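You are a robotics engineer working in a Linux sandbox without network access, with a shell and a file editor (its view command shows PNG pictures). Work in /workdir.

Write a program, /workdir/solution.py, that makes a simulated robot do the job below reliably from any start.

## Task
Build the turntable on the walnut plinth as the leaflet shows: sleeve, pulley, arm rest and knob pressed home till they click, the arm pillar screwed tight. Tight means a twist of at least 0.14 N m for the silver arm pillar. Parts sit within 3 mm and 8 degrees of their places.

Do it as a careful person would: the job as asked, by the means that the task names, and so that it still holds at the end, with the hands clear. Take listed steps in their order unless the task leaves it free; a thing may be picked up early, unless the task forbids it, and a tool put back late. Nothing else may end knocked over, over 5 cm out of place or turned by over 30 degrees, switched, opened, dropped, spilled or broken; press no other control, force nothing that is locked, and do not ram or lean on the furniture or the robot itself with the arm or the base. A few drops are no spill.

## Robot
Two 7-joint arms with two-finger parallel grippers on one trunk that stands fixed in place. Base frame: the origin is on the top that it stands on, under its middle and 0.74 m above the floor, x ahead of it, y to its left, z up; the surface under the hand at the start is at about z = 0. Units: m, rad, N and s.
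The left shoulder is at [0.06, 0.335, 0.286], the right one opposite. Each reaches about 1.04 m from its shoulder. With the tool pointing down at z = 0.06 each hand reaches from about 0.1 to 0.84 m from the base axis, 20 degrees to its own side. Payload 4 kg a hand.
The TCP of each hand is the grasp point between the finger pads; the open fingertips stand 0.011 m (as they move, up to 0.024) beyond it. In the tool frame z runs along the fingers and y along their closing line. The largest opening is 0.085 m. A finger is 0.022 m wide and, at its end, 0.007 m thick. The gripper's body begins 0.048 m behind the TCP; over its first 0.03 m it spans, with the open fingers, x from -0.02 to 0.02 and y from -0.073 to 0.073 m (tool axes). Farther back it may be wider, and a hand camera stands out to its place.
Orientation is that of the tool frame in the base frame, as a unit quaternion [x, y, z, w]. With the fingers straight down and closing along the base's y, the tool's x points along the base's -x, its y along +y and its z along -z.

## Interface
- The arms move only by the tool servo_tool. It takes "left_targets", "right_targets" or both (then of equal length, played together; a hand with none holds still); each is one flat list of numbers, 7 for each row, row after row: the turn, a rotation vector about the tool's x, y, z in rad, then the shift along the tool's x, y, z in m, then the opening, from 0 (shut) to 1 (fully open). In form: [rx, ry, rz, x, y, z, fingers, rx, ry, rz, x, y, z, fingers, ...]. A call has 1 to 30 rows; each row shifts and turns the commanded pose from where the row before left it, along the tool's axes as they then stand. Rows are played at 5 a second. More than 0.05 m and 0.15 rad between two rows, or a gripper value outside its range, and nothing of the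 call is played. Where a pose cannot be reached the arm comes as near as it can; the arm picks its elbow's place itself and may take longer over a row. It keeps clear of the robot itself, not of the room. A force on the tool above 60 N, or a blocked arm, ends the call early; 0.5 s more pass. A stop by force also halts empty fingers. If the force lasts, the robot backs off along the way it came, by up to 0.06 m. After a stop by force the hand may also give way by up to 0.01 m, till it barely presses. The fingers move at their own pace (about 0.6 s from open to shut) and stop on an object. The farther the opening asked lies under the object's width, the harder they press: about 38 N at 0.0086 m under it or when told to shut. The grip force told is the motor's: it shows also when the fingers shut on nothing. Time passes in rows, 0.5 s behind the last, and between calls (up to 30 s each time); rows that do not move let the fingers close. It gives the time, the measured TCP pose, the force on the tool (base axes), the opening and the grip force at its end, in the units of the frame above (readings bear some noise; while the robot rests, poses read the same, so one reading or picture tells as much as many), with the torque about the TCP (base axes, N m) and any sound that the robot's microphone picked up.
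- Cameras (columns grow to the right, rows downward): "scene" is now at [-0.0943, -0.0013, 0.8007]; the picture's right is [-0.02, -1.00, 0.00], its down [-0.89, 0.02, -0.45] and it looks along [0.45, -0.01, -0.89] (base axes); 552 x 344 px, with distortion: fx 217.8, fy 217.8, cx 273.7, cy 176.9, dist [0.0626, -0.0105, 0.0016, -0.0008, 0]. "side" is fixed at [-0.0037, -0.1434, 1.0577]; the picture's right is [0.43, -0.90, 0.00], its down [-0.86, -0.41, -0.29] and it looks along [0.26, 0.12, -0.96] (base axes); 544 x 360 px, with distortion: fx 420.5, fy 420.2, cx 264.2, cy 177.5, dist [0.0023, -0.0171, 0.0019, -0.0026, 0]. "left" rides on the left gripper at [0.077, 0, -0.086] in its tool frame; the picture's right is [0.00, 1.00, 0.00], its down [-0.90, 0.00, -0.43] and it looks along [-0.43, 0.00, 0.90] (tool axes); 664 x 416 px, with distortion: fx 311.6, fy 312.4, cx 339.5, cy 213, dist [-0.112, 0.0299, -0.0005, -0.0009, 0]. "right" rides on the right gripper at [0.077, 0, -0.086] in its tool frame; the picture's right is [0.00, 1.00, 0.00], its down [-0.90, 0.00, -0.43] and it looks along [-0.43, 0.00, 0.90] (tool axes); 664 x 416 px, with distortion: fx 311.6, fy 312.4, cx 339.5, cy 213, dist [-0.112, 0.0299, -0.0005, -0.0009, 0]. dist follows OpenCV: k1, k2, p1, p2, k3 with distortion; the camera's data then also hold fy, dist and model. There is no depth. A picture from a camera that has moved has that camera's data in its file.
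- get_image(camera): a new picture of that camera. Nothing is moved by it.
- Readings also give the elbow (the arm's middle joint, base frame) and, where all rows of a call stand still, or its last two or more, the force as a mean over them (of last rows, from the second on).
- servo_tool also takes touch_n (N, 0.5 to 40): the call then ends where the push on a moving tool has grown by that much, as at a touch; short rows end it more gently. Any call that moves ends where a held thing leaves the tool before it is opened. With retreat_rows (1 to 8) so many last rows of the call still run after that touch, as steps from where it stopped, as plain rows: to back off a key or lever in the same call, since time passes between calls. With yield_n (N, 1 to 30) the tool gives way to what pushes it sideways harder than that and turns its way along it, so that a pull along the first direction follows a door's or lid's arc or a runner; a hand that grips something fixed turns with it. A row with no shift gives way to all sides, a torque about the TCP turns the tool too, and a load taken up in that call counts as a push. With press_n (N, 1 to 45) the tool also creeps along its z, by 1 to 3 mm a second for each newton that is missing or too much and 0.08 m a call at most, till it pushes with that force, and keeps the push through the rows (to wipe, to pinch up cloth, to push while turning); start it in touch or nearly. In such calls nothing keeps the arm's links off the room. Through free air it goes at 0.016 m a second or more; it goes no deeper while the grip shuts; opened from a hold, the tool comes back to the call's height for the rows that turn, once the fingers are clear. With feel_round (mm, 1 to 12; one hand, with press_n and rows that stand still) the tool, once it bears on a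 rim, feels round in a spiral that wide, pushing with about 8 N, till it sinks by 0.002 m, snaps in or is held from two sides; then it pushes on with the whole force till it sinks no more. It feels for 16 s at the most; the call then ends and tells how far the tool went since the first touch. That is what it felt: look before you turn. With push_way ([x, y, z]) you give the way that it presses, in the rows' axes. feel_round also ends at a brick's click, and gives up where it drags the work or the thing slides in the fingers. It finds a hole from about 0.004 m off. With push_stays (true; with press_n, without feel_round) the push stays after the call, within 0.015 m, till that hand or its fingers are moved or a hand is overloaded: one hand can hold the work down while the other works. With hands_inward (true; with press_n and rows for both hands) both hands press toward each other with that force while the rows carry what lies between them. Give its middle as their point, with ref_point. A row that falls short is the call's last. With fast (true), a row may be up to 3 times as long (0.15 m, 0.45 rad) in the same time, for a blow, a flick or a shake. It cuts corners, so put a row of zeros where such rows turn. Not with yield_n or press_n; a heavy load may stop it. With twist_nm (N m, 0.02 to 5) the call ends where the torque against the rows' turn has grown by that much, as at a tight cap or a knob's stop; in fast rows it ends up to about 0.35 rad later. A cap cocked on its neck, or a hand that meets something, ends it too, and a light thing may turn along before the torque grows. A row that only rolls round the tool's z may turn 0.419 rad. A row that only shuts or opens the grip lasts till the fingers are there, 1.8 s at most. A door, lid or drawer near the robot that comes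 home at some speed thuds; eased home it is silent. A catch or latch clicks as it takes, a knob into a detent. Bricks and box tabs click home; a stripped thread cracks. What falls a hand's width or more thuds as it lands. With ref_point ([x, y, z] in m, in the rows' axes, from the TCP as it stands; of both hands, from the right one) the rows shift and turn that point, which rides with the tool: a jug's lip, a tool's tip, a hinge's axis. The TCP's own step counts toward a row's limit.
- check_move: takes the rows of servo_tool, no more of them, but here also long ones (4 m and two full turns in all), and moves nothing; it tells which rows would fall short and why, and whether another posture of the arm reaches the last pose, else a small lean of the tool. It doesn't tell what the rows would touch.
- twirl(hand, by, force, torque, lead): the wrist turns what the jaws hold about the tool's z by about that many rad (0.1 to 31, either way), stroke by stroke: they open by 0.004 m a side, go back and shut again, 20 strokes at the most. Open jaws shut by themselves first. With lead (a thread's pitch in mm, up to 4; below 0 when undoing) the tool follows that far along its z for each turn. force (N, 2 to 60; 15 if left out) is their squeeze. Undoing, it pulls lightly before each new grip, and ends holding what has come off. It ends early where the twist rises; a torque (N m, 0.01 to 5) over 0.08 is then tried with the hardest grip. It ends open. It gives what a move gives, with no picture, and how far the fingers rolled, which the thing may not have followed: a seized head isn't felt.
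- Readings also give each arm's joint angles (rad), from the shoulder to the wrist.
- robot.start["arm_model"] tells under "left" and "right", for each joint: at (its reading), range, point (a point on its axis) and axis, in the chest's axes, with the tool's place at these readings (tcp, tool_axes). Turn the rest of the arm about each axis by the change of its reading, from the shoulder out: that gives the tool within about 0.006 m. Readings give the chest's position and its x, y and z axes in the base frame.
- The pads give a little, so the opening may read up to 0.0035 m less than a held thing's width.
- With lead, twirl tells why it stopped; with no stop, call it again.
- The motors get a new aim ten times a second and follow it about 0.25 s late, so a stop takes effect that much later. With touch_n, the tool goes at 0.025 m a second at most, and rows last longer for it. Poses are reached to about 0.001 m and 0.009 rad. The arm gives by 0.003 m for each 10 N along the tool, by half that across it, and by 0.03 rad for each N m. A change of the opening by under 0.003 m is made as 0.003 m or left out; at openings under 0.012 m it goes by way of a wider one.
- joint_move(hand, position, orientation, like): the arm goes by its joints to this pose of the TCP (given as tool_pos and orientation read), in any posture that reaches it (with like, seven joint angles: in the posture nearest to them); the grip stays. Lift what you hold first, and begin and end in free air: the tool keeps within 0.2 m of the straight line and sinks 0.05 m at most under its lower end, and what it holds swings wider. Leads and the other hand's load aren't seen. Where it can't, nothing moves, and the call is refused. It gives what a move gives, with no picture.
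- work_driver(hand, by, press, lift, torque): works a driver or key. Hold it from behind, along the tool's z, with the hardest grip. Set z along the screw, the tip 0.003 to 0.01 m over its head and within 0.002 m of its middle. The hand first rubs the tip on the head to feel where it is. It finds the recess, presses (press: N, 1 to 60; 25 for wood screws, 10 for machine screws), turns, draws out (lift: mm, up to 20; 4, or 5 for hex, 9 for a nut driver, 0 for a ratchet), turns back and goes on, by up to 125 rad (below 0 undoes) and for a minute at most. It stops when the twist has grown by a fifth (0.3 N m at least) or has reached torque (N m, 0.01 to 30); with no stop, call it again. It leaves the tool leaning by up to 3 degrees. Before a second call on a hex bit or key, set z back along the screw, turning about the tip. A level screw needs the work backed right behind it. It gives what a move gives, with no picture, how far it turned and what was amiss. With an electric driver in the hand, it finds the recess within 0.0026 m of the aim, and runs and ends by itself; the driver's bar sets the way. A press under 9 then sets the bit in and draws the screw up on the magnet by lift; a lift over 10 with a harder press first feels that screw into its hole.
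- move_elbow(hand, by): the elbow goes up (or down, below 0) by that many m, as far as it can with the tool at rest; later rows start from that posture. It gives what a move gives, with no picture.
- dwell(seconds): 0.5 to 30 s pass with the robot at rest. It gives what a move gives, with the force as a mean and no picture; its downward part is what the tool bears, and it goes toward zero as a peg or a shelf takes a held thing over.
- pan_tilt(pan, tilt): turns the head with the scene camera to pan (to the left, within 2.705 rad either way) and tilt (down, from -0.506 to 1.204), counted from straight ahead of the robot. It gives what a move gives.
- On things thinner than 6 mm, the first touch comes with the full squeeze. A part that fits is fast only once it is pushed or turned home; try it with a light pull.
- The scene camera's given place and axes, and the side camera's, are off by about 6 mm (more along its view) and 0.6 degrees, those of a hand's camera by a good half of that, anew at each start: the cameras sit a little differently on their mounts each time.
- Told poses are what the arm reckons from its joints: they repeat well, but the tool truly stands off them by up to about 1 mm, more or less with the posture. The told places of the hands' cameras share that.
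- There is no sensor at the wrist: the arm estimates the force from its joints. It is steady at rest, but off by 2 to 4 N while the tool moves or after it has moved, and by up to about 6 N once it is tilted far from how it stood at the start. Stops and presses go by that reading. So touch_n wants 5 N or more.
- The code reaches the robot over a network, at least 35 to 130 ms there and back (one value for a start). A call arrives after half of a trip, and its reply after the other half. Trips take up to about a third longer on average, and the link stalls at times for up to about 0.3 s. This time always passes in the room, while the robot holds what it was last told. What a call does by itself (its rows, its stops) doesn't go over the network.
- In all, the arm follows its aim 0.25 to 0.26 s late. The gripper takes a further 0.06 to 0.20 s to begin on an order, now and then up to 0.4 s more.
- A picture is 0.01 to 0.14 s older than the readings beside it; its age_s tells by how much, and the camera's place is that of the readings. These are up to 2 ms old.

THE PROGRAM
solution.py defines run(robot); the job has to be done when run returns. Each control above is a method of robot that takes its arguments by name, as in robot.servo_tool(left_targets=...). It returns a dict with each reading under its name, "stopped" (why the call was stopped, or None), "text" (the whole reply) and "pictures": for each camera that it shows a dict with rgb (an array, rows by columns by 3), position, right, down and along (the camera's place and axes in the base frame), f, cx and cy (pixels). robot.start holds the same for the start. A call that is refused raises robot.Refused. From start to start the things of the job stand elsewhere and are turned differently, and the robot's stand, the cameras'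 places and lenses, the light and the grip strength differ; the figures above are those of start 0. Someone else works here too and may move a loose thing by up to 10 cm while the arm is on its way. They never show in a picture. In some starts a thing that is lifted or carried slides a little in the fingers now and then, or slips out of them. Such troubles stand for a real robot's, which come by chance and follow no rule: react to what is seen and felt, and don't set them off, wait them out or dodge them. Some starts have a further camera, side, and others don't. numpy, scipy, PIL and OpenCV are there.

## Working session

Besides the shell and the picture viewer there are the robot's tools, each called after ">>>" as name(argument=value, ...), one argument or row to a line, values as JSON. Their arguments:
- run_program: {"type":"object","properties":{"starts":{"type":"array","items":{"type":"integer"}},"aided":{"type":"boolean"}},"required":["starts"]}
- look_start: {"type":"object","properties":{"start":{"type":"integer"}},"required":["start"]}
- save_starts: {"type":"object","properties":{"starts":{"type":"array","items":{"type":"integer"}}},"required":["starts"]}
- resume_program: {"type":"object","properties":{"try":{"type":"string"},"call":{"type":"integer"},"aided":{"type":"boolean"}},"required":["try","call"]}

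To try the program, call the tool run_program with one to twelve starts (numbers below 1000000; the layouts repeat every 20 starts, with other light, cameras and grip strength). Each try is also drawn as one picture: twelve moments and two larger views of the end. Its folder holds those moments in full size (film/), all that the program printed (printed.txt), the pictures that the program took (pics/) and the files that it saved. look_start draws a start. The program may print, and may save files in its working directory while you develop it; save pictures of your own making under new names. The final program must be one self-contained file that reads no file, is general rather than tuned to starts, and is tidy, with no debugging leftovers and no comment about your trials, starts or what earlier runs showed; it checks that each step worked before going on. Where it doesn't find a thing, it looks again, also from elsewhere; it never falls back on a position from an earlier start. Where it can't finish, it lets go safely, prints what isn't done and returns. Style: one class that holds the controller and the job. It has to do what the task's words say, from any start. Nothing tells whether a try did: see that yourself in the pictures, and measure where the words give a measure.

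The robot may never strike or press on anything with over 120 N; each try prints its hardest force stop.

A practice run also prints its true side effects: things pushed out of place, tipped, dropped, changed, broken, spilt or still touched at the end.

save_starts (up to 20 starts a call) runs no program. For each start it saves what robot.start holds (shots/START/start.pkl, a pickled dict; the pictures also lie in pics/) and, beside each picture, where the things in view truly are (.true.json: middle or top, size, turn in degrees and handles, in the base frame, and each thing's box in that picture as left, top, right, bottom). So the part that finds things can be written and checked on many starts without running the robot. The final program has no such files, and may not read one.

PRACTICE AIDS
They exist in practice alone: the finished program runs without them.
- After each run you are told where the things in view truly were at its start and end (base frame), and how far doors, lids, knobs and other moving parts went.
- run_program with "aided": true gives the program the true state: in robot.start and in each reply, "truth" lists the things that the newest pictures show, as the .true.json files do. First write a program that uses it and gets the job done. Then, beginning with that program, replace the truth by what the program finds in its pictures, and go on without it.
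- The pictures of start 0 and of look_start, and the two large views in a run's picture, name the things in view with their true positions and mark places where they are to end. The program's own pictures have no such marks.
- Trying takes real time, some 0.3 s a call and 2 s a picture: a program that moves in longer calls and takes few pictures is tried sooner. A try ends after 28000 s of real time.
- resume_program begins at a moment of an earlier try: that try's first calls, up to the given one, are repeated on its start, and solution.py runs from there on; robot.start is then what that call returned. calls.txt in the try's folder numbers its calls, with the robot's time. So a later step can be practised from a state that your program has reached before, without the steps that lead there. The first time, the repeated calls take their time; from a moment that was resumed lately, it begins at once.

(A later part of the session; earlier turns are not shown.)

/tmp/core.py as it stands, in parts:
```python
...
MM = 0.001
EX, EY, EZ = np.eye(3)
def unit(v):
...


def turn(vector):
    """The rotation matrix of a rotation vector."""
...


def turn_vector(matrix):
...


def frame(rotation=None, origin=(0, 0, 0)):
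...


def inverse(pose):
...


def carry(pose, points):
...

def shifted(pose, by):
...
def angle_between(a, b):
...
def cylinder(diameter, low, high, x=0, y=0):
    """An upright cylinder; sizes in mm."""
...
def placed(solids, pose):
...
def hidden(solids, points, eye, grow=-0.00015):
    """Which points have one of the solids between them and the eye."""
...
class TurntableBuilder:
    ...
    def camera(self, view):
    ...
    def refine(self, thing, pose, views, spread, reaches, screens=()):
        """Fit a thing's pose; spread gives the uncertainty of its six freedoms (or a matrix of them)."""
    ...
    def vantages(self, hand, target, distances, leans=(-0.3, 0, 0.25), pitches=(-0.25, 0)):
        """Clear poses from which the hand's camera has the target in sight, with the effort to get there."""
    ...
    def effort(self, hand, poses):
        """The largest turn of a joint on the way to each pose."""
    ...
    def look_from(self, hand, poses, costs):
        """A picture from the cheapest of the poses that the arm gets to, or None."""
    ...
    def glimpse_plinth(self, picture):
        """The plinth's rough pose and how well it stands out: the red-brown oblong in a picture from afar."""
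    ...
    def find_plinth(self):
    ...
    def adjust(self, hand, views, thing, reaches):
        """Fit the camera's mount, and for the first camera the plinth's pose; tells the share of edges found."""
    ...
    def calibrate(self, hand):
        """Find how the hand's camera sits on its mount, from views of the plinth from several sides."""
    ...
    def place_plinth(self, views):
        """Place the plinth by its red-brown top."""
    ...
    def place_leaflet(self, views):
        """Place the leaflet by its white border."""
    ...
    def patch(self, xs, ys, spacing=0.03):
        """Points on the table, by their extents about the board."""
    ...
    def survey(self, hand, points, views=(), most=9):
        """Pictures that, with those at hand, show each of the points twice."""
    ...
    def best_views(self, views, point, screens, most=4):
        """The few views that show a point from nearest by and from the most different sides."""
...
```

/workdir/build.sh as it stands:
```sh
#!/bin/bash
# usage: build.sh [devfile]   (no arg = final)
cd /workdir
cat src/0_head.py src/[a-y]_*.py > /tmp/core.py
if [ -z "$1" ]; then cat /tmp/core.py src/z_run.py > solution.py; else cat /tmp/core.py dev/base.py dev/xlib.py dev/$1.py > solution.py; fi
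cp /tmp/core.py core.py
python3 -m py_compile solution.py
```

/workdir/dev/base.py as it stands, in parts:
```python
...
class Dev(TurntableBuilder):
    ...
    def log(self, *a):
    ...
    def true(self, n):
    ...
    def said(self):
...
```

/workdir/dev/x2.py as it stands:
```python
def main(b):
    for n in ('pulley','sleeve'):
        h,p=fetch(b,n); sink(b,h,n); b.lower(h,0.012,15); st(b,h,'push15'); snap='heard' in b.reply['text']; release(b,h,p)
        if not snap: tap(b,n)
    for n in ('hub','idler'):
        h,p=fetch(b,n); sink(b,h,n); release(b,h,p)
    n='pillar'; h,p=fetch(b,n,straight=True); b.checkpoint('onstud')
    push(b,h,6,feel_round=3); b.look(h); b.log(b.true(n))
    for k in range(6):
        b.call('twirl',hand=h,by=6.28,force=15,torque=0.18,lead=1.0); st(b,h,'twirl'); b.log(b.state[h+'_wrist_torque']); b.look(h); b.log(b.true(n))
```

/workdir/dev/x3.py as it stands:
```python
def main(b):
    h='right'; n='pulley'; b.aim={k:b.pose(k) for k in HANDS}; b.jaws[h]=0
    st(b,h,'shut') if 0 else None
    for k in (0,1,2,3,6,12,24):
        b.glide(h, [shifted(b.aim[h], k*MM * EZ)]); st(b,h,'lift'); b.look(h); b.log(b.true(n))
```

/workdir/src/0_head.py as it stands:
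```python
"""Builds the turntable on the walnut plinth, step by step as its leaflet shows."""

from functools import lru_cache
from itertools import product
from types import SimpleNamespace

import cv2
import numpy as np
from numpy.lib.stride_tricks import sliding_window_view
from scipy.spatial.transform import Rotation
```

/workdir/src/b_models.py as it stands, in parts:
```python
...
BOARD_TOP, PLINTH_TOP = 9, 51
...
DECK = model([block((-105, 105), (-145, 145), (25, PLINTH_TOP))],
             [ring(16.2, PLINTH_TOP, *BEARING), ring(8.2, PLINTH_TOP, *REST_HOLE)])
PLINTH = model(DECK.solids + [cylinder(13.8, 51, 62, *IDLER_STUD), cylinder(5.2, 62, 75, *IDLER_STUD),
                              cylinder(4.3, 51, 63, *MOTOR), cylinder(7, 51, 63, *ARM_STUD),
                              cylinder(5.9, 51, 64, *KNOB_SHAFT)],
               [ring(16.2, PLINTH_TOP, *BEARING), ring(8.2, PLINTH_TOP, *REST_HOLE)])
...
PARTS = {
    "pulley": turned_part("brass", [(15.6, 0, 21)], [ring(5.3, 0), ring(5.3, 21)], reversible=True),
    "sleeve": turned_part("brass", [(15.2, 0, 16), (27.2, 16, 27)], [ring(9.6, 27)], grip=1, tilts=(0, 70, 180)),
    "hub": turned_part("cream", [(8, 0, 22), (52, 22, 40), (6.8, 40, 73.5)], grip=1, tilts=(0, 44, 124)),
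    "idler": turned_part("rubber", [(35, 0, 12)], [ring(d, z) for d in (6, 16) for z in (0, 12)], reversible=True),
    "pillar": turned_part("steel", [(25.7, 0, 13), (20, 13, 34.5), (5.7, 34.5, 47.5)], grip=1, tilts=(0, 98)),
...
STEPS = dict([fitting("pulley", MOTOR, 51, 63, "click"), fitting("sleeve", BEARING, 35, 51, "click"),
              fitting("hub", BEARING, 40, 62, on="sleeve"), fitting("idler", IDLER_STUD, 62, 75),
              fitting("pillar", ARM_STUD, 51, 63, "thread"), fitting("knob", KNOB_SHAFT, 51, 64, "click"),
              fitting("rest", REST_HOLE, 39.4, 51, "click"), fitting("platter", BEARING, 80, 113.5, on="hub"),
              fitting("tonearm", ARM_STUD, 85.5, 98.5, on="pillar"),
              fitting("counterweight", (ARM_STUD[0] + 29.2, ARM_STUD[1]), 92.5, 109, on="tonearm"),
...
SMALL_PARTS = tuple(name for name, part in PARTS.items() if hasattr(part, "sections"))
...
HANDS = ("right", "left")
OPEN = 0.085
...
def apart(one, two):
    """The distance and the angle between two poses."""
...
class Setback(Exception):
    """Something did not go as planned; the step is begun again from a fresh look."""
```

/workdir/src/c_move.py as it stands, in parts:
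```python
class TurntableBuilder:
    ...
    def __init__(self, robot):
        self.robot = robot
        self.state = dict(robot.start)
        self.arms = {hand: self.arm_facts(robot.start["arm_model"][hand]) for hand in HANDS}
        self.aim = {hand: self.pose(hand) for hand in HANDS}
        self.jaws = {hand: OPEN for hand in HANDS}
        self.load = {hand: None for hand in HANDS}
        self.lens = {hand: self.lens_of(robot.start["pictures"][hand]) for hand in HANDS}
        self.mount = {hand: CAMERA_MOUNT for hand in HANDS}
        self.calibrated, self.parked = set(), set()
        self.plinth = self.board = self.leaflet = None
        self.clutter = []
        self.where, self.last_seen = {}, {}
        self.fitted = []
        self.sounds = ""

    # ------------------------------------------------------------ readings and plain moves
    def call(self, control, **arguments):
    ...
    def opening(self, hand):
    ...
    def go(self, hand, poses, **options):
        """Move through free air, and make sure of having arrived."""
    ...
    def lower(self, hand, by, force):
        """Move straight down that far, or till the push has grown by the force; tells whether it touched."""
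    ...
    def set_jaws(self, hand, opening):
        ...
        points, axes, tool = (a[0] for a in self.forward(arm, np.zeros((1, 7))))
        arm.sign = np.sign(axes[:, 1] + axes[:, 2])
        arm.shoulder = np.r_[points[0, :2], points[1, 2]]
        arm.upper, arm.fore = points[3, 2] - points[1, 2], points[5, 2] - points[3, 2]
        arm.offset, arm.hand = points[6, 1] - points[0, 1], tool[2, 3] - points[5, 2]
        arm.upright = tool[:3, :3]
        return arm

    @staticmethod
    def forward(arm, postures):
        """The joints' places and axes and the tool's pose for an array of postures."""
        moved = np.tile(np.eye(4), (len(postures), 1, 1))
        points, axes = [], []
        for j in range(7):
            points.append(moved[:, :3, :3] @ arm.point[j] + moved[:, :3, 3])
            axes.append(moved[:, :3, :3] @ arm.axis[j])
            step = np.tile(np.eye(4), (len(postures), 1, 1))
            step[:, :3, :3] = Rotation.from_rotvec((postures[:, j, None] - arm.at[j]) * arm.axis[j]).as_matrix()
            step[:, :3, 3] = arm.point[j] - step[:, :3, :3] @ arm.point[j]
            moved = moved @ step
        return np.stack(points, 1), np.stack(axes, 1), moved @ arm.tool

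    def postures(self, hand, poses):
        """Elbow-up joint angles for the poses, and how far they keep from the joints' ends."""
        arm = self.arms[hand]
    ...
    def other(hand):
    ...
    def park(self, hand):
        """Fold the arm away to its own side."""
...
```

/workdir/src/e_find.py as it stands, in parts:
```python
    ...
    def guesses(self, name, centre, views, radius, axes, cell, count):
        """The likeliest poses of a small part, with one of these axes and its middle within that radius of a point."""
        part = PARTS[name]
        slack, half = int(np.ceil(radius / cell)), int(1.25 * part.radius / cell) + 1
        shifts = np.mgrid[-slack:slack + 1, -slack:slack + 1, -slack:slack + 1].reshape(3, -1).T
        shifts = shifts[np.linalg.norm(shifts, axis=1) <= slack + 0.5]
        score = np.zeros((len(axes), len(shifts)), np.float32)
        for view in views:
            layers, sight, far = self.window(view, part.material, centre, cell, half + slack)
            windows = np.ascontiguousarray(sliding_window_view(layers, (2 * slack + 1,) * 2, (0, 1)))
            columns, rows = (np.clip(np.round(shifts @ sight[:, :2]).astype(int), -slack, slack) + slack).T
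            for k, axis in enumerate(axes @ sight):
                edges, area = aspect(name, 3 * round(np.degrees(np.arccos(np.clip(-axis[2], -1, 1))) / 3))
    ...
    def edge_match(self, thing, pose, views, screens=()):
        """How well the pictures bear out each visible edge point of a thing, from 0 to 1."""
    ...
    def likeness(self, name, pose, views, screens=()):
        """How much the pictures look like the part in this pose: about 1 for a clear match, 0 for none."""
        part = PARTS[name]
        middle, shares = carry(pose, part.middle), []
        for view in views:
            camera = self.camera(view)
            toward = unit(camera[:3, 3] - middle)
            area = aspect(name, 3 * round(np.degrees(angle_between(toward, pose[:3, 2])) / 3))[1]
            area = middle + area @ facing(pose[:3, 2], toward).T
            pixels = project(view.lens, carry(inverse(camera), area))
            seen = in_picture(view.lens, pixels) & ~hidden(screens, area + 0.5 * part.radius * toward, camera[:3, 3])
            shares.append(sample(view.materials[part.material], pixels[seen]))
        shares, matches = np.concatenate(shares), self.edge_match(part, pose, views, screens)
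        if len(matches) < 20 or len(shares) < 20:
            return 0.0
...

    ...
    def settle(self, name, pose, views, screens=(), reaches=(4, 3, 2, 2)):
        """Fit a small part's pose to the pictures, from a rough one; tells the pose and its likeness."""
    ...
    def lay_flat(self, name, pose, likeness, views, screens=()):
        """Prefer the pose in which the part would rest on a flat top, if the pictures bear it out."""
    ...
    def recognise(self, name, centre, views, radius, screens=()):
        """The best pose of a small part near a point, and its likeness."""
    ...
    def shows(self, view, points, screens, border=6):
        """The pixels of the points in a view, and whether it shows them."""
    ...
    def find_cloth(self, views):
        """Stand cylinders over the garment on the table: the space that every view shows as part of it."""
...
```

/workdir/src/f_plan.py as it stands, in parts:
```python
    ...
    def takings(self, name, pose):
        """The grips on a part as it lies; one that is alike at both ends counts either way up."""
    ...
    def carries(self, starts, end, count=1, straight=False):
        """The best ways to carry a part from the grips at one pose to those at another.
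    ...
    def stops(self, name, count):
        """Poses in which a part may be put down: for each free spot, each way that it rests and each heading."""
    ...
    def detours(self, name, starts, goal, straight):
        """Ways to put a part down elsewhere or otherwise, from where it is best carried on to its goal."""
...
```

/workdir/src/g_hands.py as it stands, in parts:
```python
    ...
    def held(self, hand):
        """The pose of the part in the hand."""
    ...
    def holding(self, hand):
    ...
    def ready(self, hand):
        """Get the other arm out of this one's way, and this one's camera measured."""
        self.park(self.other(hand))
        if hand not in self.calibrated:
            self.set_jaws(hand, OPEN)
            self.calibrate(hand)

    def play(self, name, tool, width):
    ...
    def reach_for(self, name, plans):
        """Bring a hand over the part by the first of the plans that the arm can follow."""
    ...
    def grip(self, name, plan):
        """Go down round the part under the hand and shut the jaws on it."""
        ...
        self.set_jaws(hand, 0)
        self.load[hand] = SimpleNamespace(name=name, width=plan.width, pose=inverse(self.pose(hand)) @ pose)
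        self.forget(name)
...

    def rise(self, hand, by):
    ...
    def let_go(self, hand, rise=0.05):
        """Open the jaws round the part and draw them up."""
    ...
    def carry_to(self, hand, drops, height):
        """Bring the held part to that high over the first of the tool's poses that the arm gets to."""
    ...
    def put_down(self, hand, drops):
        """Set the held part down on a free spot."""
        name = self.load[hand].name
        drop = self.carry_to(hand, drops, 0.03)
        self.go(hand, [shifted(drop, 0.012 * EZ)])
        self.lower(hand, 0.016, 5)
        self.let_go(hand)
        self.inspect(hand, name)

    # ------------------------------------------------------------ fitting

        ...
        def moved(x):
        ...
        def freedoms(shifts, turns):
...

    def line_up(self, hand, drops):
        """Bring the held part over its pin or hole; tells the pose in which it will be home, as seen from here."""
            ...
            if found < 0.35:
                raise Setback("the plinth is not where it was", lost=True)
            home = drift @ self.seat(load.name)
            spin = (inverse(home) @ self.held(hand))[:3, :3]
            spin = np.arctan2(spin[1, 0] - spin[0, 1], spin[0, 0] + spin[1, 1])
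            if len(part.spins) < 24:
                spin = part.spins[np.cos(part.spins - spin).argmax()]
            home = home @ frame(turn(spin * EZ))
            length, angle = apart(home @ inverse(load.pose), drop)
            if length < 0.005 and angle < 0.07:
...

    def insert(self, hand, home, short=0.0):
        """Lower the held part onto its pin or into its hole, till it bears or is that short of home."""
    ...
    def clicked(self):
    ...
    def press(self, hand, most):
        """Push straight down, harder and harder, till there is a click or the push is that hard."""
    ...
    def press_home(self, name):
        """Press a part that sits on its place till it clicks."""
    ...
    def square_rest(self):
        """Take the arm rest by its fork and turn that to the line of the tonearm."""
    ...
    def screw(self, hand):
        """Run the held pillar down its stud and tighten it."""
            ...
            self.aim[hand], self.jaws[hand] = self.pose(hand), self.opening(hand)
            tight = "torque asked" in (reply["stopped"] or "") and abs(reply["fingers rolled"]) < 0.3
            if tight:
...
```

```bash
cd /workdir && python3 - <<'E'
import re
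p='src/g_hands.py'; s=open(p).read()
s=s.replace('raise Setback("the plinth is not where it was", lost=True)','raise Setback("the plinth is not where it was")')
s=s.replace('''        drop = self.carry_to(hand, drops, 0.03)
        self.go(hand, [shifted(drop, 0.012 * EZ)])
        self.lower(hand, 0.016, 5)
        self.let_go(hand)
        self.inspect(hand, name)
''','''        drop = self.carry_to(hand, drops, 0.03)
        for force in (5, 7):
            left = self.pose(hand)[2, 3] - drop[2, 3]
            if left > 0.0015:
                self.lower(hand, left + 0.004, force)
        self.let_go(hand)
''').replace('''        """Set the held part down on a free spot."""
        name = self.load[hand].name
''','''        """Set the held part down on a free spot."""
''')
s=s.replace('''tight = "torque asked" in (reply["stopped"] or "") and''','''tight = "rose to the torque" in reply["text"] and''')
open(p,'w').write(s)

p='src/e_find.py'; s=open(p).read()
s=s.replace('''        part = PARTS[name]
        middle, shares = carry(pose, part.middle), []
''','''        part, matches = PARTS[name], self.edge_match(PARTS[name], pose, views, screens)
        if name not in SMALL_PARTS:
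            return float((matches.mean() - 0.15) / 0.4) if len(matches) >= 40 else 0.0
        middle, shares = carry(pose, part.middle), [np.zeros(0)]
''').replace("shares, matches = np.concatenate(shares), self.edge_match(part, pose, views, screens)","shares = np.concatenate(shares)")
open(p,'w').write(s)
E
cat > src/h_track.py <<'E'

    # ------------------------------------------------------------ keeping track of things

    def forget(self, name):
        if name in self.where:
            self.last_seen[name] = self.where.pop(name)

    def is_there(self, name, pose, views, screens):
        return self.likeness(name, pose, views, screens) > 0.25

    def middle(self, name):
        return carry(self.where[name], PARTS[name].middle)

    def close_ups(self, point, count, distances=(0.17, 0.21, 0.27), views=()):
        """Pictures of a point from near by and from different sides, by the hand that is at work if it can."""
        hands = sorted(HANDS, key=lambda h: (self.load[h] is None, h in self.parked))
        taken, screens = [], self.screens(self.where)
        for hand in hands:
            if self.load[self.other(hand)] or len(taken) == count:
                break
            self.ready(hand)
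            if not self.load[hand]:
                self.jaws[hand] = OPEN
            poses, _ = self.vantages(hand, point, distances, (-0.45, -0.2, 0, 0.25))
            eyes = (poses @ self.mount[hand])[:, :3, 3]
            around = point + 0.012 * np.array([EX, -EX, EY, -EY]) + 0.008 * EZ
            blocked = np.array([hidden(screens, around, eye).sum() for eye in eyes])
            while len(taken) < count and len(poses):
                alike = sum(np.exp(8 * (unit(eyes - point) @ unit(self.camera(v)[:3, 3] - point) - 1)) for v in [*views, *taken])
                view = self.look_from(hand, poses, 0.2 * self.effort(hand, poses) + 2 * alike + 0.5 * blocked
                                      + 8 * np.linalg.norm(eyes - point, axis=1))
                if not view:
                    break
                taken.append(view)
        return taken

    def audit(self, views):
        """Forget the loose parts that the views should show and do not."""
        for name in [name for name in self.where if name not in self.fitted]:
            part, screens = PARTS[name], self.screens([name])
            points = carry(self.where[name], part.edges[::5, :3])
            clear = [view for view in views if self.shows(view, points, screens)[1].mean() > 0.7
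                     and np.linalg.norm(self.camera(view)[:3, 3] - self.middle(name)) < 0.33]
            if clear and not self.is_there(name, self.refit(name, clear)[0], clear, screens):
                self.forget(name)

    def refit(self, name, views):
        """A part's pose and likeness, fitted anew from where it is thought to be."""
        pose, screens = self.where[name], self.screens([name])
        if name in SMALL_PARTS:
            return self.lay_flat(name, *self.settle(name, pose, views, screens), views, screens)
        pose = self.refine(PARTS[name], pose, views, self.freedoms(name, pose, 0.002, 0.01), (5, 3, 2, 2), screens)[0]
        return pose, self.likeness(name, pose, views, screens)

    def inspect(self, name):
        """Look at a part from near by, to know just how it lies; it is forgotten if it is not there."""
        part, screens = PARTS[name], self.screens([name])
        views = self.close_ups(self.middle(name), 2, 0.8 * part.radius + np.array([0.15, 0.19, 0.25]))
        fits = [self.refit(name, views)]
        if name in SMALL_PARTS and views:
            pose, likeness = self.recognise(name, self.middle(name), views, 0.008, screens)
            fits.append((pose, likeness - 0.05))
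        self.where[name], likeness = max(fits, key=lambda fit: fit[1])
        if likeness < 0.3:
            self.forget(name)
        self.audit(views)

    def locate(self, name):
        """Know where all loose parts are, and just how this one lies."""
        for _ in range(3):
            self.search()
            if name in self.where:
                self.inspect(name)
            if name in self.where:
                self.search()
                return
        raise Setback(f"the {name} is not to be found")

    def check_plinth(self):
        """Measure the plinth's pose again, and find it anew if it has been moved."""
        old = self.plinth
        for anew in (False, True):
            if anew:
                for hand in HANDS:
                    self.park(hand)
                self.plinth = self.glimpse_plinth(self.call("get_image", camera="scene")["pictures"]["scene"])[1]
            views = self.close_ups(carry(self.plinth, (-0.03, 0, PLINTH_TOP * MM)), 2 + anew, (0.27, 0.32))
            if anew:
                self.place_plinth(views)
            screens = [solid for name in self.fitted for solid in placed(PARTS[name].solids, self.plinth @ inverse(old) @ self.where[name])]
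            screens += [solid for hand in HANDS if self.load[hand] for view in views
                        for solid in placed(PARTS[self.load[hand].name].solids, view.tool @ self.load[hand].pose)]
            pose, found = self.refine(DECK, self.plinth, views, np.array([0.004, 0.004, 0, 0, 0, 0.02]), (10, 8, 5, 3, 2, 2), screens)
            if found > 0.45:
                self.plinth = pose
                self.where.update({name: pose @ inverse(old) @ self.where[name] for name in self.fitted})
                return
        self.plinth = old
E
cat > src/i_job.py <<'E'

    # ------------------------------------------------------------ the job

    def get_bearings(self):
        """Find the plinth, the leaflet and the parts."""
        self.find_plinth()
        views = []
        for hand in HANDS:
            views += self.ready(hand)
            if hand == HANDS[0]:
                self.place_leaflet(views)
            views += self.survey(hand, self.patch((-0.36, 0.36), (-0.54, 0.12) if hand == "right" else (-0.21, 0.42)), views)
            self.adjust(hand, [view for view in views if view.hand == hand], PLINTH, (3, 2, 2))
        self.find_cloth(views)
        self.take_stock(views)

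    def carrier(self):
        return next((hand for hand in HANDS if self.load[hand]), None)

    def on_seat(self, name):
        """Whether a part sits on its pin or in its hole, home or not."""
        x, y, z = (inverse(self.seat(name)) @ self.where[name])[:3, 3] if name in self.where else np.ones(3)
        if name in self.where and PARTS[name].reversible:
            x, y, z = carry(inverse(self.seat(name)), self.middle(name)) - PARTS[name].middle
        return np.hypot(x, y) < 0.003 and -0.004 < z < STEPS[name].depth - 0.003 and abs(self.where[name][2, 2]) > 0.98

    def fetch(self, name):
        """Take a part so that it can be fitted, if need be after putting it down elsewhere or otherwise."""
        straight = STEPS[name].fastening == "thread"
        for _ in range(4):
            starts, goal = self.takings(name, self.where[name]), self.grips(name, self.seat(name))
            direct = self.reach_for(name, self.carries(starts, goal, 3, straight))
            plan = direct or self.reach_for(name, self.detours(name, starts, goal, straight))
            if not plan:
                break
            self.grip(name, plan)
            self.rise(plan.hand, 0.04)
            if direct:
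                return plan
            self.put_down(plan.hand, self.drops(plan.hand, [plan.end]) or [plan.drop])
            self.locate(name)
        raise Setback(f"no hand can bring the {name} to its place")

    def bring(self, name):
        """Carry a part to the plinth and set it on its pin or in its hole."""
        hand, fastening = self.carrier(), STEPS[name].fastening
        if hand:
            drops = self.drops(hand, [self.seat(name)])
        else:
            plan = self.fetch(name)
            hand, drops = plan.hand, [plan.drop] + self.drops(plan.hand, [self.seat(name)])
        self.load[hand].tries += 1
        home = self.line_up(hand, drops)
        self.sounds = ""
        self.insert(hand, home, 0.003 if name == "rest" else 0)
        if fastening == "thread":
            self.screw(hand)
        else:
            if fastening == "click" and name != "rest":
                self.press(hand, 18)
            self.let_go(hand)

    def fasten(self, name):
        """Press or screw home a part that sits on its place."""
        if STEPS[name].fastening == "thread" and not self.tight:
            grips = self.grips(name, self.where[name])
            plan = self.reach_for(name, self.carries([grips], grips, 3, True))
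            if not plan:
                raise Setback(f"no hand gets at the {name}")
            self.grip(name, plan)
            self.screw(plan.hand)
        if name == "rest" and not self.clicked():
            self.square_rest()
        if STEPS[name].fastening == "click" and not self.clicked():
            self.press_home(name)

    def verify(self, name):
        """Make sure by sight that a part is where it belongs."""
        part, seat = PARTS[name], self.seat(name)
        pose = seat @ frame(turn(self.spin_at(name, seat, self.where[name]) * EZ))
        self.where[name] = pose
        views = self.close_ups(self.middle(name), 1, 0.8 * part.radius + np.array([0.15, 0.19, 0.25]))
        screens = self.screens([name])
        drift = self.drift(views[0], placed(part.solids, pose))[0] if views else np.eye(4)
        spread = np.array([0.0005, 0.0005, 0.002, 0, 0, 0.05 * part.keyed])
        seen = self.refine(part, drift @ pose, views, spread, (5, 3, 2, 2), screens)[0]
        self.where[name] = inverse(drift) @ seen
        length, angle = apart(self.where[name], pose)
        if views and (length > 0.0025 or angle > 0.12 or not self.is_there(name, seen, views, screens)):
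            self.forget(name)
            raise Setback(f"the {name} is not in its place")

    def recover(self):
        """After a setback, get the hands clear and the plinth measured; a part that will not go in is put down."""
        for hand in HANDS:
            self.aim[hand] = self.pose(hand)
            load = self.load[hand]
            if load and not self.holding(hand):
                self.last_seen[load.name], self.load[hand] = self.held(hand), None
                self.jaws[hand] = self.opening(hand) if self.opening(hand) < load.width else load.width + 0.008
            if hand not in self.parked:
                self.rise(hand, 0.05 * (self.pose(hand)[2, 3] < 0.16))
        self.check_plinth()
        hand = self.carrier()
        if hand and (self.load[hand].tries > 1 or not self.drops(hand, [self.seat(self.load[hand].name)])):
            self.put_away(hand)

    def put_away(self, hand):
        name = self.load[hand].name
        self.put_down(hand, self.drops(hand, [self.last_seen[name], *self.stops(name, 2)]))

    def fit(self, name):
        """One step of the leaflet."""
        self.sounds, trouble = "", None
        for _ in range(8):
            try:
                if trouble:
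                    self.recover()
                if not self.carrier():
                    self.locate(name)
                if not self.on_seat(name):
                    self.bring(name)
                self.fasten(name)
                self.verify(name)
                self.fitted.append(name)
                return
            except Setback as setback:
                trouble = setback
                self.report(f"{name}: {trouble}")
        raise trouble

    def report(self, text):
        print(text)

    def stand_clear(self):
        """Let go of what is held and fold both arms away."""
        for hand in sorted(HANDS, key=lambda h: h in self.parked):
            try:
                if self.load[hand] and self.holding(hand):
                    self.put_away(hand)
                self.park(hand)
            except Setback as trouble:
                self.report(str(trouble))

    def build(self):
        try:
            self.get_bearings()
            for name in STEPS:
                self.fit(name)
        except Setback as trouble:
            self.report(f"Not done: {', '.join(name for name in STEPS if name not in self.fitted)} ({trouble}).")
        else:
            self.report("The turntable is built.")
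        if self.plinth is not None:
            self.stand_clear()
E
python3 - <<'E'
p='/workdir/src/g_hands.py'; s=open(p).read()
s=s.replace('''        """Get the other arm out of this one's way, and this one's camera measured."""
        self.park(self.other(hand))
        if hand not in self.calibrated:
            self.set_jaws(hand, OPEN)
            self.calibrate(hand)
''','''        """Get the other arm out of this one's way, and this one's camera measured; tells the views that it took."""
        self.park(self.other(hand))
        return [] if hand in self.calibrated else self.calibrate(hand)
''')
s=s.replace('''            spin = (inverse(home) @ self.held(hand))[:3, :3]
            spin = np.arctan2(spin[1, 0] - spin[0, 1], spin[0, 0] + spin[1, 1])
            if len(part.spins) < 24:
                spin = part.spins[np.cos(part.spins - spin).argmax()]
            home = home @ frame(turn(spin * EZ))
''','''            home = home @ frame(turn(self.spin_at(load.name, home, self.held(hand), len(part.spins) == 24) * EZ))
''')
s=s.replace('''    def line_up(self''','''    @staticmethod
    def spin_at(name, seat, pose, freely=False):
        """The turn about its axis, of those that its seat allows, that is nearest to a part's own."""
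        own = (inverse(seat) @ pose)[:3, :3]
        own = np.arctan2(own[1, 0] - own[0, 1], own[0, 0] + own[1, 1])
        allowed = np.array([0, np.pi]) if name == "rest" else PARTS[name].spins
        return own if freely else allowed[np.cos(allowed - own).argmax()]

    def line_up(self''')
s=s.replace("width=plan.width, pose=inverse(self.pose(hand)) @ pose)","width=plan.width, pose=inverse(self.pose(hand)) @ pose, tries=0)")
s=s.replace('''            tight = "rose to the torque" in reply["text"] and abs(reply["fingers rolled"]) < 0.3
            if tight:
                break
        self.rise(hand, 0.05)
        if not tight:''','''            self.tight = "rose to the torque" in reply["text"] and abs(reply["fingers rolled"]) < 0.3
            if self.tight:
                break
        self.rise(hand, 0.05)
        if not self.tight:''')
open(p,'w').write(s)
p='/workdir/src/c_move.py'; s=open(p).read()
s=s.replace('''        self.sounds = ""
''','''        self.sounds, self.tight = "", False
''')
open(p,'w').write(s)
E
```

```text
(no output)
```

```bash
cd /workdir && mkdir -p old && mv dev/x1.py dev/x2.py dev/x3.py dev/survey.py old/ && cp dev/xlib.py old/ && cat > dev/xlib.py <<'E'
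def tilt(pose): return np.degrees(angle_between(pose[:3, 2], EZ))
def bmid(n,pose):
    e=PARTS[n].edges[:,:3]; return carry(pose,(e.min(0)+e.max(0))/2)
def D(p): return f"{p.hand[0]}{-p.merit:.1f}/{np.degrees(np.arccos(-p.pick[2,2].clip(-1,1))):.0f}>{np.degrees(np.arcsin(-p.drop[2,0])):.0f}"
def P(b,x): return (carry(inverse(b.plinth),x)*1e3).round(1)
def ERR(b,n,pose):
    if n not in b.truth: return ''
    t=b.truth[n]; return f"err{((bmid(n,pose)-t['centre'])*1e3).round(1)} tilt{tilt(pose):.0f}/{t['tilt']}"
def wrap(name,after=None,before=None):
    f=getattr(Dev,name)
    def g(b,*a,**k):
        if before: before(b,*a,**k)
        r=f(b,*a,**k)
        if after:
            try: after(b,r,*a,**k)
            except Exception: b.log('LOGERR',name,traceback.format_exc()[-300:])
        return r
    setattr(Dev,name,g)
def st(b,h,t):
    s=b.state; b.log(t,h[0],P(b,b.held(h)[:3,3] if b.load[h] else b.pose(h)[:3,3]),'F',s[h+'_contact_force'],'w',s[h+'_grip_width'],b.said()[:160])
def tag(t):
    def f(b,*a,**k): b.tag=t+' '+' '.join(x for x in a if isinstance(x,str) and x in PARTS)
    return f
wrap('report',lambda b,r,t:b.log('REPORT',t))
wrap('fit',lambda b,r,n:b.log('== DONE',n,b.true(n) if n in b.truth else ''),lambda b,n:b.log('== STEP',n))
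wrap('calibrate',None,lambda b,h:setattr(b,'tag','cal'))
wrap('survey',lambda b,r,h,*a,**k:b.log('survey',h,len(r)),lambda b,*a,**k:setattr(b,'tag','survey'))
wrap('inspect',lambda b,r,n:b.log('inspect',n,ERR(b,n,b.where[n]) if n in b.where else 'GONE'),tag('inspect'))
wrap('verify',lambda b,r,n:b.log('verify',n,P(b,b.where[n][:3,3]),ERR(b,n,b.where[n])),tag('verify'))
wrap('is_there',lambda b,r,n,p,V,S:(not r or b.tag.startswith(('grip','verify'))) and b.log('there',n,r,round(b.likeness(n,p,V,S),2),'' if r else ERR(b,n,p)))
wrap('reach_for',lambda b,r,n,pl:b.log('plan',n,len(pl),r and D(r),r and (carry(inverse(r.pick)@r.start,PARTS[n].middle)*1e3).round(1),r and round(b.jaws[r.hand]*1e3)))
wrap('grip',lambda b,r,n,p:st(b,p.hand,'gripped'),tag('grip'))
wrap('put_down',lambda b,r,h,d:st(b,h,'put'))
def _sl0(b,h,v): b.l0=b.load[h].pose
wrap('study_load',lambda b,r,h,v:b.log('inhand',((b.load[h].pose-b.l0)[:3,3]*1e3).round(1),np.degrees(turn_vector(b.load[h].pose[:3,:3]@b.l0[:3,:3].T)).round(1),round(b.edge_match(PARTS[b.load[h].name],b.held(h),[v]).mean(),2),ERR(b,b.load[h].name,b.held(h))),_sl0)
wrap('drift',lambda b,r,*a:b.log('drift',((r[0]@b.plinth-b.plinth)[:3,3]*1e3).round(1),round(r[1],2)))
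wrap('line_up',None,tag('lineup'))
wrap('lower',lambda b,r,h,by,f:st(b,h,f'lower{by*1e3:.1f}/{f}'))
wrap('press',lambda b,r,h,m:b.log('pressed',m,'maxF',b.maxf,b.sounds),lambda b,*a:setattr(b,'maxf',0))
wrap('touch_top',lambda b,r,n:b.log('proud',n,round(r[1]*1e3,1)),tag('top'))
wrap('check_plinth',lambda b,r:b.log('plinth',(b.plinth-b.p0)[:3,3]*1e3,b.true('plinth') if 'plinth' in b.truth else ''),lambda b:(setattr(b,'p0',b.plinth),setattr(b,'tag','plinth')))
def _call(b,r,c,**a):
    b.maxf=max(getattr(b,'maxf',0),*[r.get(h+'_contact_force',[0,0,0])[2] for h in HANDS])
    if c=='twirl' or a.get('feel_round'): st(b,a.get('hand') or ('left' if 'left_targets' in a else 'right'),c)
    elif 'heard' in r['text'] or (r['stopped'] and 'as much as' not in r['stopped']): b.log('NOTE',c,b.said())
    for n in ('leaflet','plinth',*PARTS):
        if n in b.truth:
            c=np.array(b.truth[n]['centre']); o=b.__dict__.setdefault('tc',{}).get(n,c); b.tc[n]=c
            cur=next((s for s in STEPS if s not in b.fitted),None)
            if n!=cur and np.linalg.norm(c-o)>0.0015: b.log('MOVED',n,((c-o)*1e3).round(),b.truth[n]['tilt'])
wrap('call',_call)
def truth_search(b,views=()):
    miss=[n for n in STEPS if n not in b.where and not any(l and l.name==n for l in b.load.values())]
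    if miss and not views: b.call('get_image',camera='scene')
    for n in miss:
        t=b.truth[n]; c=np.array(t['centre']); b.tag='find '+n
        if n in SMALL_PARTS:
            V=b.best_views(views,c,b.screens()) if views else []
            if len(V)<2: V=b.close_ups(c,2); c=np.array(b.truth[n]['centre'])
            b.where[n],l=b.recognise(n,c,V,0.008,b.screens())
        else:
            r=turn(np.radians(t['yaw']+90)*EZ); b.where[n]=frame(r,c-bmid(n,frame(r))); l=1
        b.log('found',n,round(l,2),ERR(b,n,b.where[n]))
def aid():
    Dev.search=truth_search; Dev.take_stock=truth_search
    def cloth(b,V): b.clutter=placed([cylinder(190,0,100,37,-540)],b.board)
    Dev.find_cloth=cloth
E
cat > dev/a1.py <<'E'
def main(b):
    aid(); b.build()
E
./build.sh a1 && python3 -c "import solution"
```

```text
(no output)
```

>>> run_program(
  starts=[0],
  aided=true,
)

```text
start 0: the program ran to its end; ended at 963 s after 664 calls; force stops 0; side effects: none; picture: runs/019_start0/film.png
truly, at the start (base frame, m): walnut plinth middle [0.347, 0.08, 0.042], turned -90.0 degrees; rubber idler wheel middle [0.363, -0.302, 0.015], turned -78.0 degrees; brass counterweight middle [0.086, -0.139, 0.006], turned -73.0 degrees; yellow singles adapter middle [0.422, -0.188, 0.014], turned -131.0 degrees; black record weight middle [0.546, -0.18, 0.014], turned -45.0 degrees; cream drive hub middle [0.46, -0.289, 0.046], turned -136.0 degrees; spoked platter middle [0.335, 0.38, 0.022], turned -90.0 degrees; tonearm middle [0.349, -0.115, 0.033], turned -90.0 degrees; brass bearing sleeve middle [0.178, 0.029, 0.014], turned 92.0 degrees; brass motor pulley middle [0.273, -0.292, 0.017], turned -88.0 degrees; black arm rest middle [0.239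, -0.376, 0.008], turned 38.0 degrees; teal speed knob middle [0.146, -0.106, 0.009], turned -118.0 degrees; silver arm pillar middle [0.3, -0.24, 0.033], turned -90.0 degrees; turntable leaflet middle [0.613, 0.087, 0.133], turned -92.0 degrees; turntable project board middle [0.335, 0.08, 0.017], turned -90.0 degrees; yellow t-shirt middle [0.384, -0.45, 0.035], its own corners (two of the hem, then the upper outer ends) [[0.303, -0.445, 0.002], [0.379, -0.427, 0.001], [0.4, -0.548, 0.001], [0.323, -0.377, 0.003]], the middle of its top edge [0.476, -0.503, 0.002], 17% lying open
truly, at the end (base frame, m): walnut plinth middle [0.347, 0.08, 0.042], turned -90.0 degrees; rubber idler wheel middle [0.382, 0.142, 0.068], turned -79.0 degrees; brass counterweight middle [0.086, -0.139, 0.006], turned -73.0 degrees; yellow singles adapter middle [0.422, -0.188, 0.014], turned -131.0 degrees; black record weight middle [0.544, -0.205, 0.014], turned -32.0 degrees; cream drive hub middle [0.355, 0.107, 0.077], turned -77.0 degrees; spoked platter middle [0.335, 0.38, 0.022], turned -90.0 degrees; tonearm middle [0.349, -0.115, 0.033], turned -90.0 degrees; brass bearing sleeve middle [0.355, 0.107, 0.049], turned 119.0 degrees; brass motor pulley middle [0.398, 0.164, 0.062], turned -31.0 degrees; black arm rest middle [0.239, -0.376, 0.008], turned 38.0 degrees; teal speed knob middle [0.267, 0.2, 0.061], turned -98.0 degrees; silver arm pillar middle [0.405, -0.033, 0.075], turned -75.0 degrees; green shorts middle [0.364, 0.614, 0.033], its own corners (two of the hem, then the upper outer ends) [[0.354, 0.568, 0.001], [0.484, 0.577, 0.001], [0.483, 0.682, 0.006], [0.334, 0.707, 0.002]], the middle of its top edge [0.44, 0.634, 0.001], 18% lying open
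truly, parts that move: filament printer bed slides from 0 (shut) to 130 (open) mm: 0 at the start, 0 to 0 on the way, 0 at the end
knob: the knob does not click
knob: the knob does not click
knob: the knob does not click
knob: the knob does not click
knob: the knob does not click
knob: the knob does not click
knob: the knob does not click
knob: the knob does not click
Not done: knob, rest, platter, tonearm, counterweight, adapter, weight (the knob does not click).
```

```bash
cd /workdir && cut -c1-200 runs/019_start0/log.txt | head -130
```

```text
[44 54s v13] survey right 9
[73 92s v21] MOVED leaflet [ -8. -61.   0.] 0
[73 92s v21] MOVED weight [ -2. -25.   0.] 0
[77 97s v23] survey left 6
[77 97s v23] found pulley 0.75 err[ 0.   0.2 -0.2] tilt90/90
[77 97s v23] found sleeve 1.11 err[-0.   0.2 -0.5] tilt0/0
[77 97s v23] found hub 1.47 err[ 0.   0.1 -0.2] tilt0/0
[77 97s v23] found idler 1.26 err[-0.   0.3  0. ] tilt0/0
[77 97s v23] found pillar 0.63 err[ 0.  -0.1 -0.2] tilt0/0
[77 97s v23] found knob 0.88 err[0.1 0.2 0. ] tilt0/0
[77 97s v23] found rest 0.78 err[ 0.1 -0.3  0.8] tilt91/90
[77 97s v23] found platter 1 err[0. 0. 0.] tilt0/0
[77 97s v23] found tonearm 1 err[0. 0. 0.] tilt0/0
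[77 97s v23] found counterweight 1.17 err[0.1 0.4 0. ] tilt0/0
[77 97s v23] found adapter 1.35 err[-0.2  0.3  0. ] tilt0/0
[77 97s v23] found weight -0.13 err[ 3.8 14.   5.3] tilt87/0
[77 97s v23] == STEP pulley
[83 118s v25] inspect pulley err[ 0.1  0.1 -0.2] tilt90/90
[83 118s v25] plan pulley 0 None None None
[85 124s v25] plan pulley 128 l9.0/6>-0 [ 1.5  0.  21. ] 32
[86 124s v26] there pulley True 0.89 
[91 130s v26] gripped l [ -62.4 -372.    16.8] F [1.3, 0.1, 0.0] w 0.0156 
[95 137s v26] lower34.4/5 l [ 14.4 -38.9  59.3] F [-0.1, 0.4, 1.9] w 0.0156 stopped in row 12 (left hand): touch
[97 139s v26] put l [  6.2 -46.8 131.1] F [1.0, 0.7, 0.2] w 0.0264 
[103 145s v28] inspect pulley err[ 0.4 -0.3 -0.3] tilt90/90
[105 151s v28] plan pulley 8 l5.6/45>45 [-0.4 -0.  26.9] 32
[106 151s v29] there pulley True 0.72 
[111 156s v29] gripped l [ 13.8 -39.   58.7] F [-1.3, 1.7, -0.7] w 0.016 
[115 162s v30] inhand [-0.  -0.1 -0.1] [ 0.   0.1 -0. ] 0.49 err[-0.2  0.2  0.2] tilt0/0
[115 162s v30] drift [ 0.5  0.1 -0. ] 0.76
[119 167s v30] lower20.0/6 l [50.6 84.6 52.6] F [1.2, 1.7, -0.3] w 0.016 stopped in row 7 (left hand): touch
[121 169s v30] NOTE servo_tool heard: snap
[122 170s v30] pressed 18 maxF 13.4 heard: snap
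[127 174s v31] drift [ 0.2 -0.3  0.1] 0.84
[127 174s v31] there pulley True 1.03 
[127 174s v31] verify pulley [50.9 84.2 51.2] err[-0.3  0.4 -0.3] tilt0/0
[127 174s v31] == DONE pulley pulley [51.14 83.8  62.  ] z[51. 72.] tilt0 yaw-31.0
[127 174s v31] == STEP sleeve
[133 180s v33] inspect sleeve err[-0.   0.1 -0.5] tilt0/0
[135 185s v33] plan sleeve 6 l3.1/0>-0 [ 0.  -0.  20.4] 43
[136 185s v34] there sleeve True 0.91 
[141 190s v34] gripped l [-168.8  -51.1    0. ] F [0.1, 0.1, 1.0] w 0.0276 
[145 193s v35] inhand [ 0.1  0.3 -1.3] [-0.1 -1.9 -0. ] 0.37 err[0.7 0.8 0.8] tilt2/0
[145 193s v35] drift [0.4 0.  0.2] 0.74
[149 197s v35] lower24.8/6 l [ 9.1 27.4 49.8] F [-0.6, -0.1, 1.4] w 0.0276 stopped in row 4 (left hand): touch
[150 198s v35] lower19.6/8 l [ 8.8 26.4 49.2] F [-0.1, -1.8, 0.6] w 0.0276 stopped in row 3 (left hand): touch
[151 200s v35] lower19.0/8 l [ 8.8 26.4 49.2] F [0.3, -0.6, 1.6] w 0.0276 stopped in row 3 (left hand): touch
[152 201s v35] lower19.0/10 l [ 8.6 27.4 48.9] F [0.7, 0.3, 0.3] w 0.0276 stopped in row 3 (left hand): touch
[153 203s v35] lower18.7/12 l [ 9.1 27.3 37. ] F [1.7, 0.9, 1.4] w 0.0276 stopped in row 7 (left hand): touch
[157 207s v35] pressed 18 maxF 17.0 
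[162 217s v35] plan sleeve 6 l1.1/0>-0 [ 0.   0.  29.7] 0
[163 217s v36] drift [ 0.2 -0.1  0.2] 0.72
[167 221s v36] lower19.0/6 l [ 7.7 27.1 86.8] F [0.2, 1.0, 1.8] w 0.0 stopped in row 6 (left hand): touch
[168 222s v36] lower7.4/8 l [ 7.9 27.  86.8] F [-0.1, 1.2, 2.1] w 0.0 stopped in row 3 (left hand): touch
[168 222s v36] proud sleeve 0.4
[172 227s v36] NOTE servo_tool heard: snap
[173 228s v36] pressed 50 maxF 35.0 heard: snap
[177 231s v37] drift [ 0.3 -0.3  0.3] 0.73
[177 231s v37] there sleeve True 0.36 
[177 231s v37] verify sleeve [ 7.7 26.9 35.2] err[-0.4  0.2 -0.3] tilt0/0
[177 231s v37] == DONE sleeve sleeve [ 8.19 26.76 49.  ] z[35. 62.] tilt0 yaw119.0
[177 231s v37] == STEP hub
[183 239s v39] there weight False -0.26 err[ 3.  14.5  5.4] tilt85/0
[183 239s v39] inspect hub err[ 0.2  0.4 -0.2] tilt0/0
[186 243s v39] MOVED leaflet [2. 2. 0.] 0
[189 248s v40] MOVED leaflet [-6. 68.  0.] 0
[190 248s v41] found weight 0.52 err[0.1 0.6 0. ] tilt0/0
[196 270s v41] plan hub 6 l2.7/15>-15 [ 2.1  0.  13. ] 68
[197 270s v42] there hub True 1.76 
[202 277s v42] gripped l [ 113.6 -369.1    9.1] F [1.6, 0.5, 0.1] w 0.0512 
[206 280s v43] inhand [-0.2  0.3 -0.3] [-0.2 -0.4 -0.1] 0.71 err[0.3 0.3 0.4] tilt1/0
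[206 280s v43] drift [ 0.4 -0.5  0.3] 0.86
[210 284s v43] lower30.9/6 l [ 8.9 26.2 61.1] F [0.7, 0.4, -1.3] w 0.0512 stopped in row 4 (left hand): touch
[211 287s v43] lower25.7/8 l [ 8.4 26.7 40.6] F [1.9, -0.2, 1.0] w 0.0512 stopped in row 9 (left hand): touch
[216 291s v44] drift [ 0.5 -0.5  0.5] 0.83
[216 291s v44] there hub True 1.01 
[216 291s v44] verify hub [ 8.  27.4 40.7] err[-0.2  0.7  0.4] tilt0/0
[216 291s v44] == DONE hub hub [ 8.19 26.76 77.  ] z[ 40. 114.] tilt0 yaw-77.0
[216 291s v44] == STEP idler
[222 298s v46] inspect idler err[ 0.3  0.2 -0.9] tilt1/0
[224 301s v46] plan idler 6 l3.4/1>-0 [-0.   0.  21.2] 51
[225 301s v47] there idler True 1.23 
[228 305s v47] gripped l [  16.9 -381.9    8.2] F [0.2, -1.0, -0.2] w 0.036 
[232 310s v48] inhand [-0.2  0.3 -0.2] [-0.  -0.6  0. ] 0.53 err[-0.  0.  0.] tilt0/1
[232 310s v48] drift [ 0.5 -0.4  0.1] 0.76
[236 314s v48] lower22.2/6 l [35.  62.9 61.7] F [0.6, 0.4, 2.1] w 0.036 stopped in row 8 (left hand): touch
[241 318s v49] drift [ 0.7 -0.3  0.2] 0.82
[241 318s v49] there idler True 0.47 
[241 318s v49] verify idler [34.5 63.5 62.5] err[-0.7  0.7  0.5] tilt0/0
[241 318s v49] == DONE idler idler [35.16 62.79 68.  ] z[62. 74.] tilt0 yaw-78.0
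[241 318s v49] == STEP pillar
[247 326s v51] inspect pillar err[ 0.3 -0.  -0.2] tilt0/0
[249 329s v51] plan pillar 6 l2.3/0>-0 [ 0.   0.  15.2] 36
[250 329s v52] there pillar True 0.99 
[253 333s v52] gripped l [ -46.7 -320.     9. ] F [0.3, 1.5, 0.7] w 0.0196 
[257 336s v53] inhand [-0.   0.1  0. ] [-0.  -0.7  0. ] 0.53 err[-0.2 -0.2 -0.2] tilt1/1
[257 336s v53] drift [ 0.3 -0.4 -0.3] 0.69
[260 339s v53] lower20.6/6 l [  58.4 -112.9   61.4] F [0.1, 1.0, 0.6] w 0.0196 stopped in row 4 (left hand): touch
[261 340s v53] lower15.8/8 l [  58.3 -113.    61.4] F [0.0, 1.4, 1.0] w 0.0196 stopped in row 3 (left hand): touch
[262 343s v53] servo_tool l [  57.4 -112.4   55.7] F [0.3, 2.2, 0.7] w 0.0196 the left tool went since the first touch: [-0.0006, 0.0005, -0.0055] | stopped in row 3 (left hand): it sank and bears aga
[263 344s v53] lower10.1/8 l [  57.4 -112.4   55.7] F [0.6, 2.3, 0.9] w 0.0196 stopped in row 3 (left hand): touch
[264 406s v53] twirl l [  57.9 -112.3   91.9] F [0.2, -0.8, 1.1] w 0.0296 fingers rolled: 16.755 | strokes: 6
[265 455s v53] twirl l [  58.1 -112.7   90.1] F [1.3, 2.2, 0.6] w 0.0296 fingers rolled: 8.133 | strokes: 5 | stopped: the twist at the wrist rose to the torque asked for
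[266 466s v53] twirl l [  57.7 -112.9   90.1] F [0.5, 1.5, -0.3] w 0.0296 fingers rolled: 0.035 | strokes: 2 | stopped: the twist at the wrist rose to the torque asked for
[270 470s v54] drift [-0.  -0.2 -0. ] 0.93
[270 470s v54] there pillar True 0.93 
[270 470s v54] verify pillar [  58.3 -111.8   50.7] err[-0.   0.4 -0.6] tilt0/0
[270 470s v54] == DONE pillar pillar [  58.32 -112.19   75.  ] z[51. 99.] tilt0 yaw-75.0
[270 470s v54] == STEP knob
[276 476s v56] inspect knob err[ 0.4  0.4 -0.5] tilt2/0
[278 479s v56] plan knob 6 l3.0/13>15 [-0.5  0.  22.3] 39
[279 479s v57] there knob True 1.0 
[283 483s v57] gripped l [-200.2 -186.1   -0.5] F [1.2, -0.4, 0.9] w 0.024 
[287 487s v58] inhand [-0.3  0.3 -0.1] [-0.1 -0.1  0. ] 0.63 err[-0.9  0.  -0.1] tilt0/3
[287 487s v58] drift [ 0.3 -0.4 -0.2] 0.92
[291 492s v58] lower21.9/6 l [-80.1 119.8  52.4] F [-0.6, 0.4, 1.0] w 0.0232 stopped in row 8 (left hand): touch
[294 495s v58] pressed 18 maxF 16.8 
[300 507s v58] plan knob 6 l2.1/11>11 [ 1.8  0.  33.1] 0
[301 507s v59] drift [ 0.3 -0.7 -0. ] 0.65
[305 512s v59] lower19.3/6 l [-75.3 116.9  95.3] F [0.5, -0.9, 0.1] w 0.0 stopped in row 6 (left hand): touch
[306 513s v59] lower9.6/8 l [-74.  116.1  94.8] F [-0.2, -1.7, 1.2] w 0.0 stopped in row 3 (left hand): touch
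[306 513s v59] proud knob -0.1
[313 521s v59] pressed 50 maxF 52.7 
[318 532s v59] plan knob 6 l2.1/11>11 [ 1.8  0.  33.1] 0
[319 532s v60] drift [ 0.3 -0.4 -0.1] 0.58
[323 537s v60] lower19.2/6 l [-74.8 116.   95.1] F [0.2, -0.6, 1.3] w 0.0 stopped in row 6 (left hand): touch
[324 538s v60] lower9.4/8 l [-74.4 116.   94.9] F [1.2, -0.4, 2.6] w 0.0 stopped in row 3 (left hand): touch
[324 538s v60] proud knob 0.0
[330 545s v60] pressed 50 maxF 48.1 
[331 546s v60] REPORT knob: the knob does not click
```

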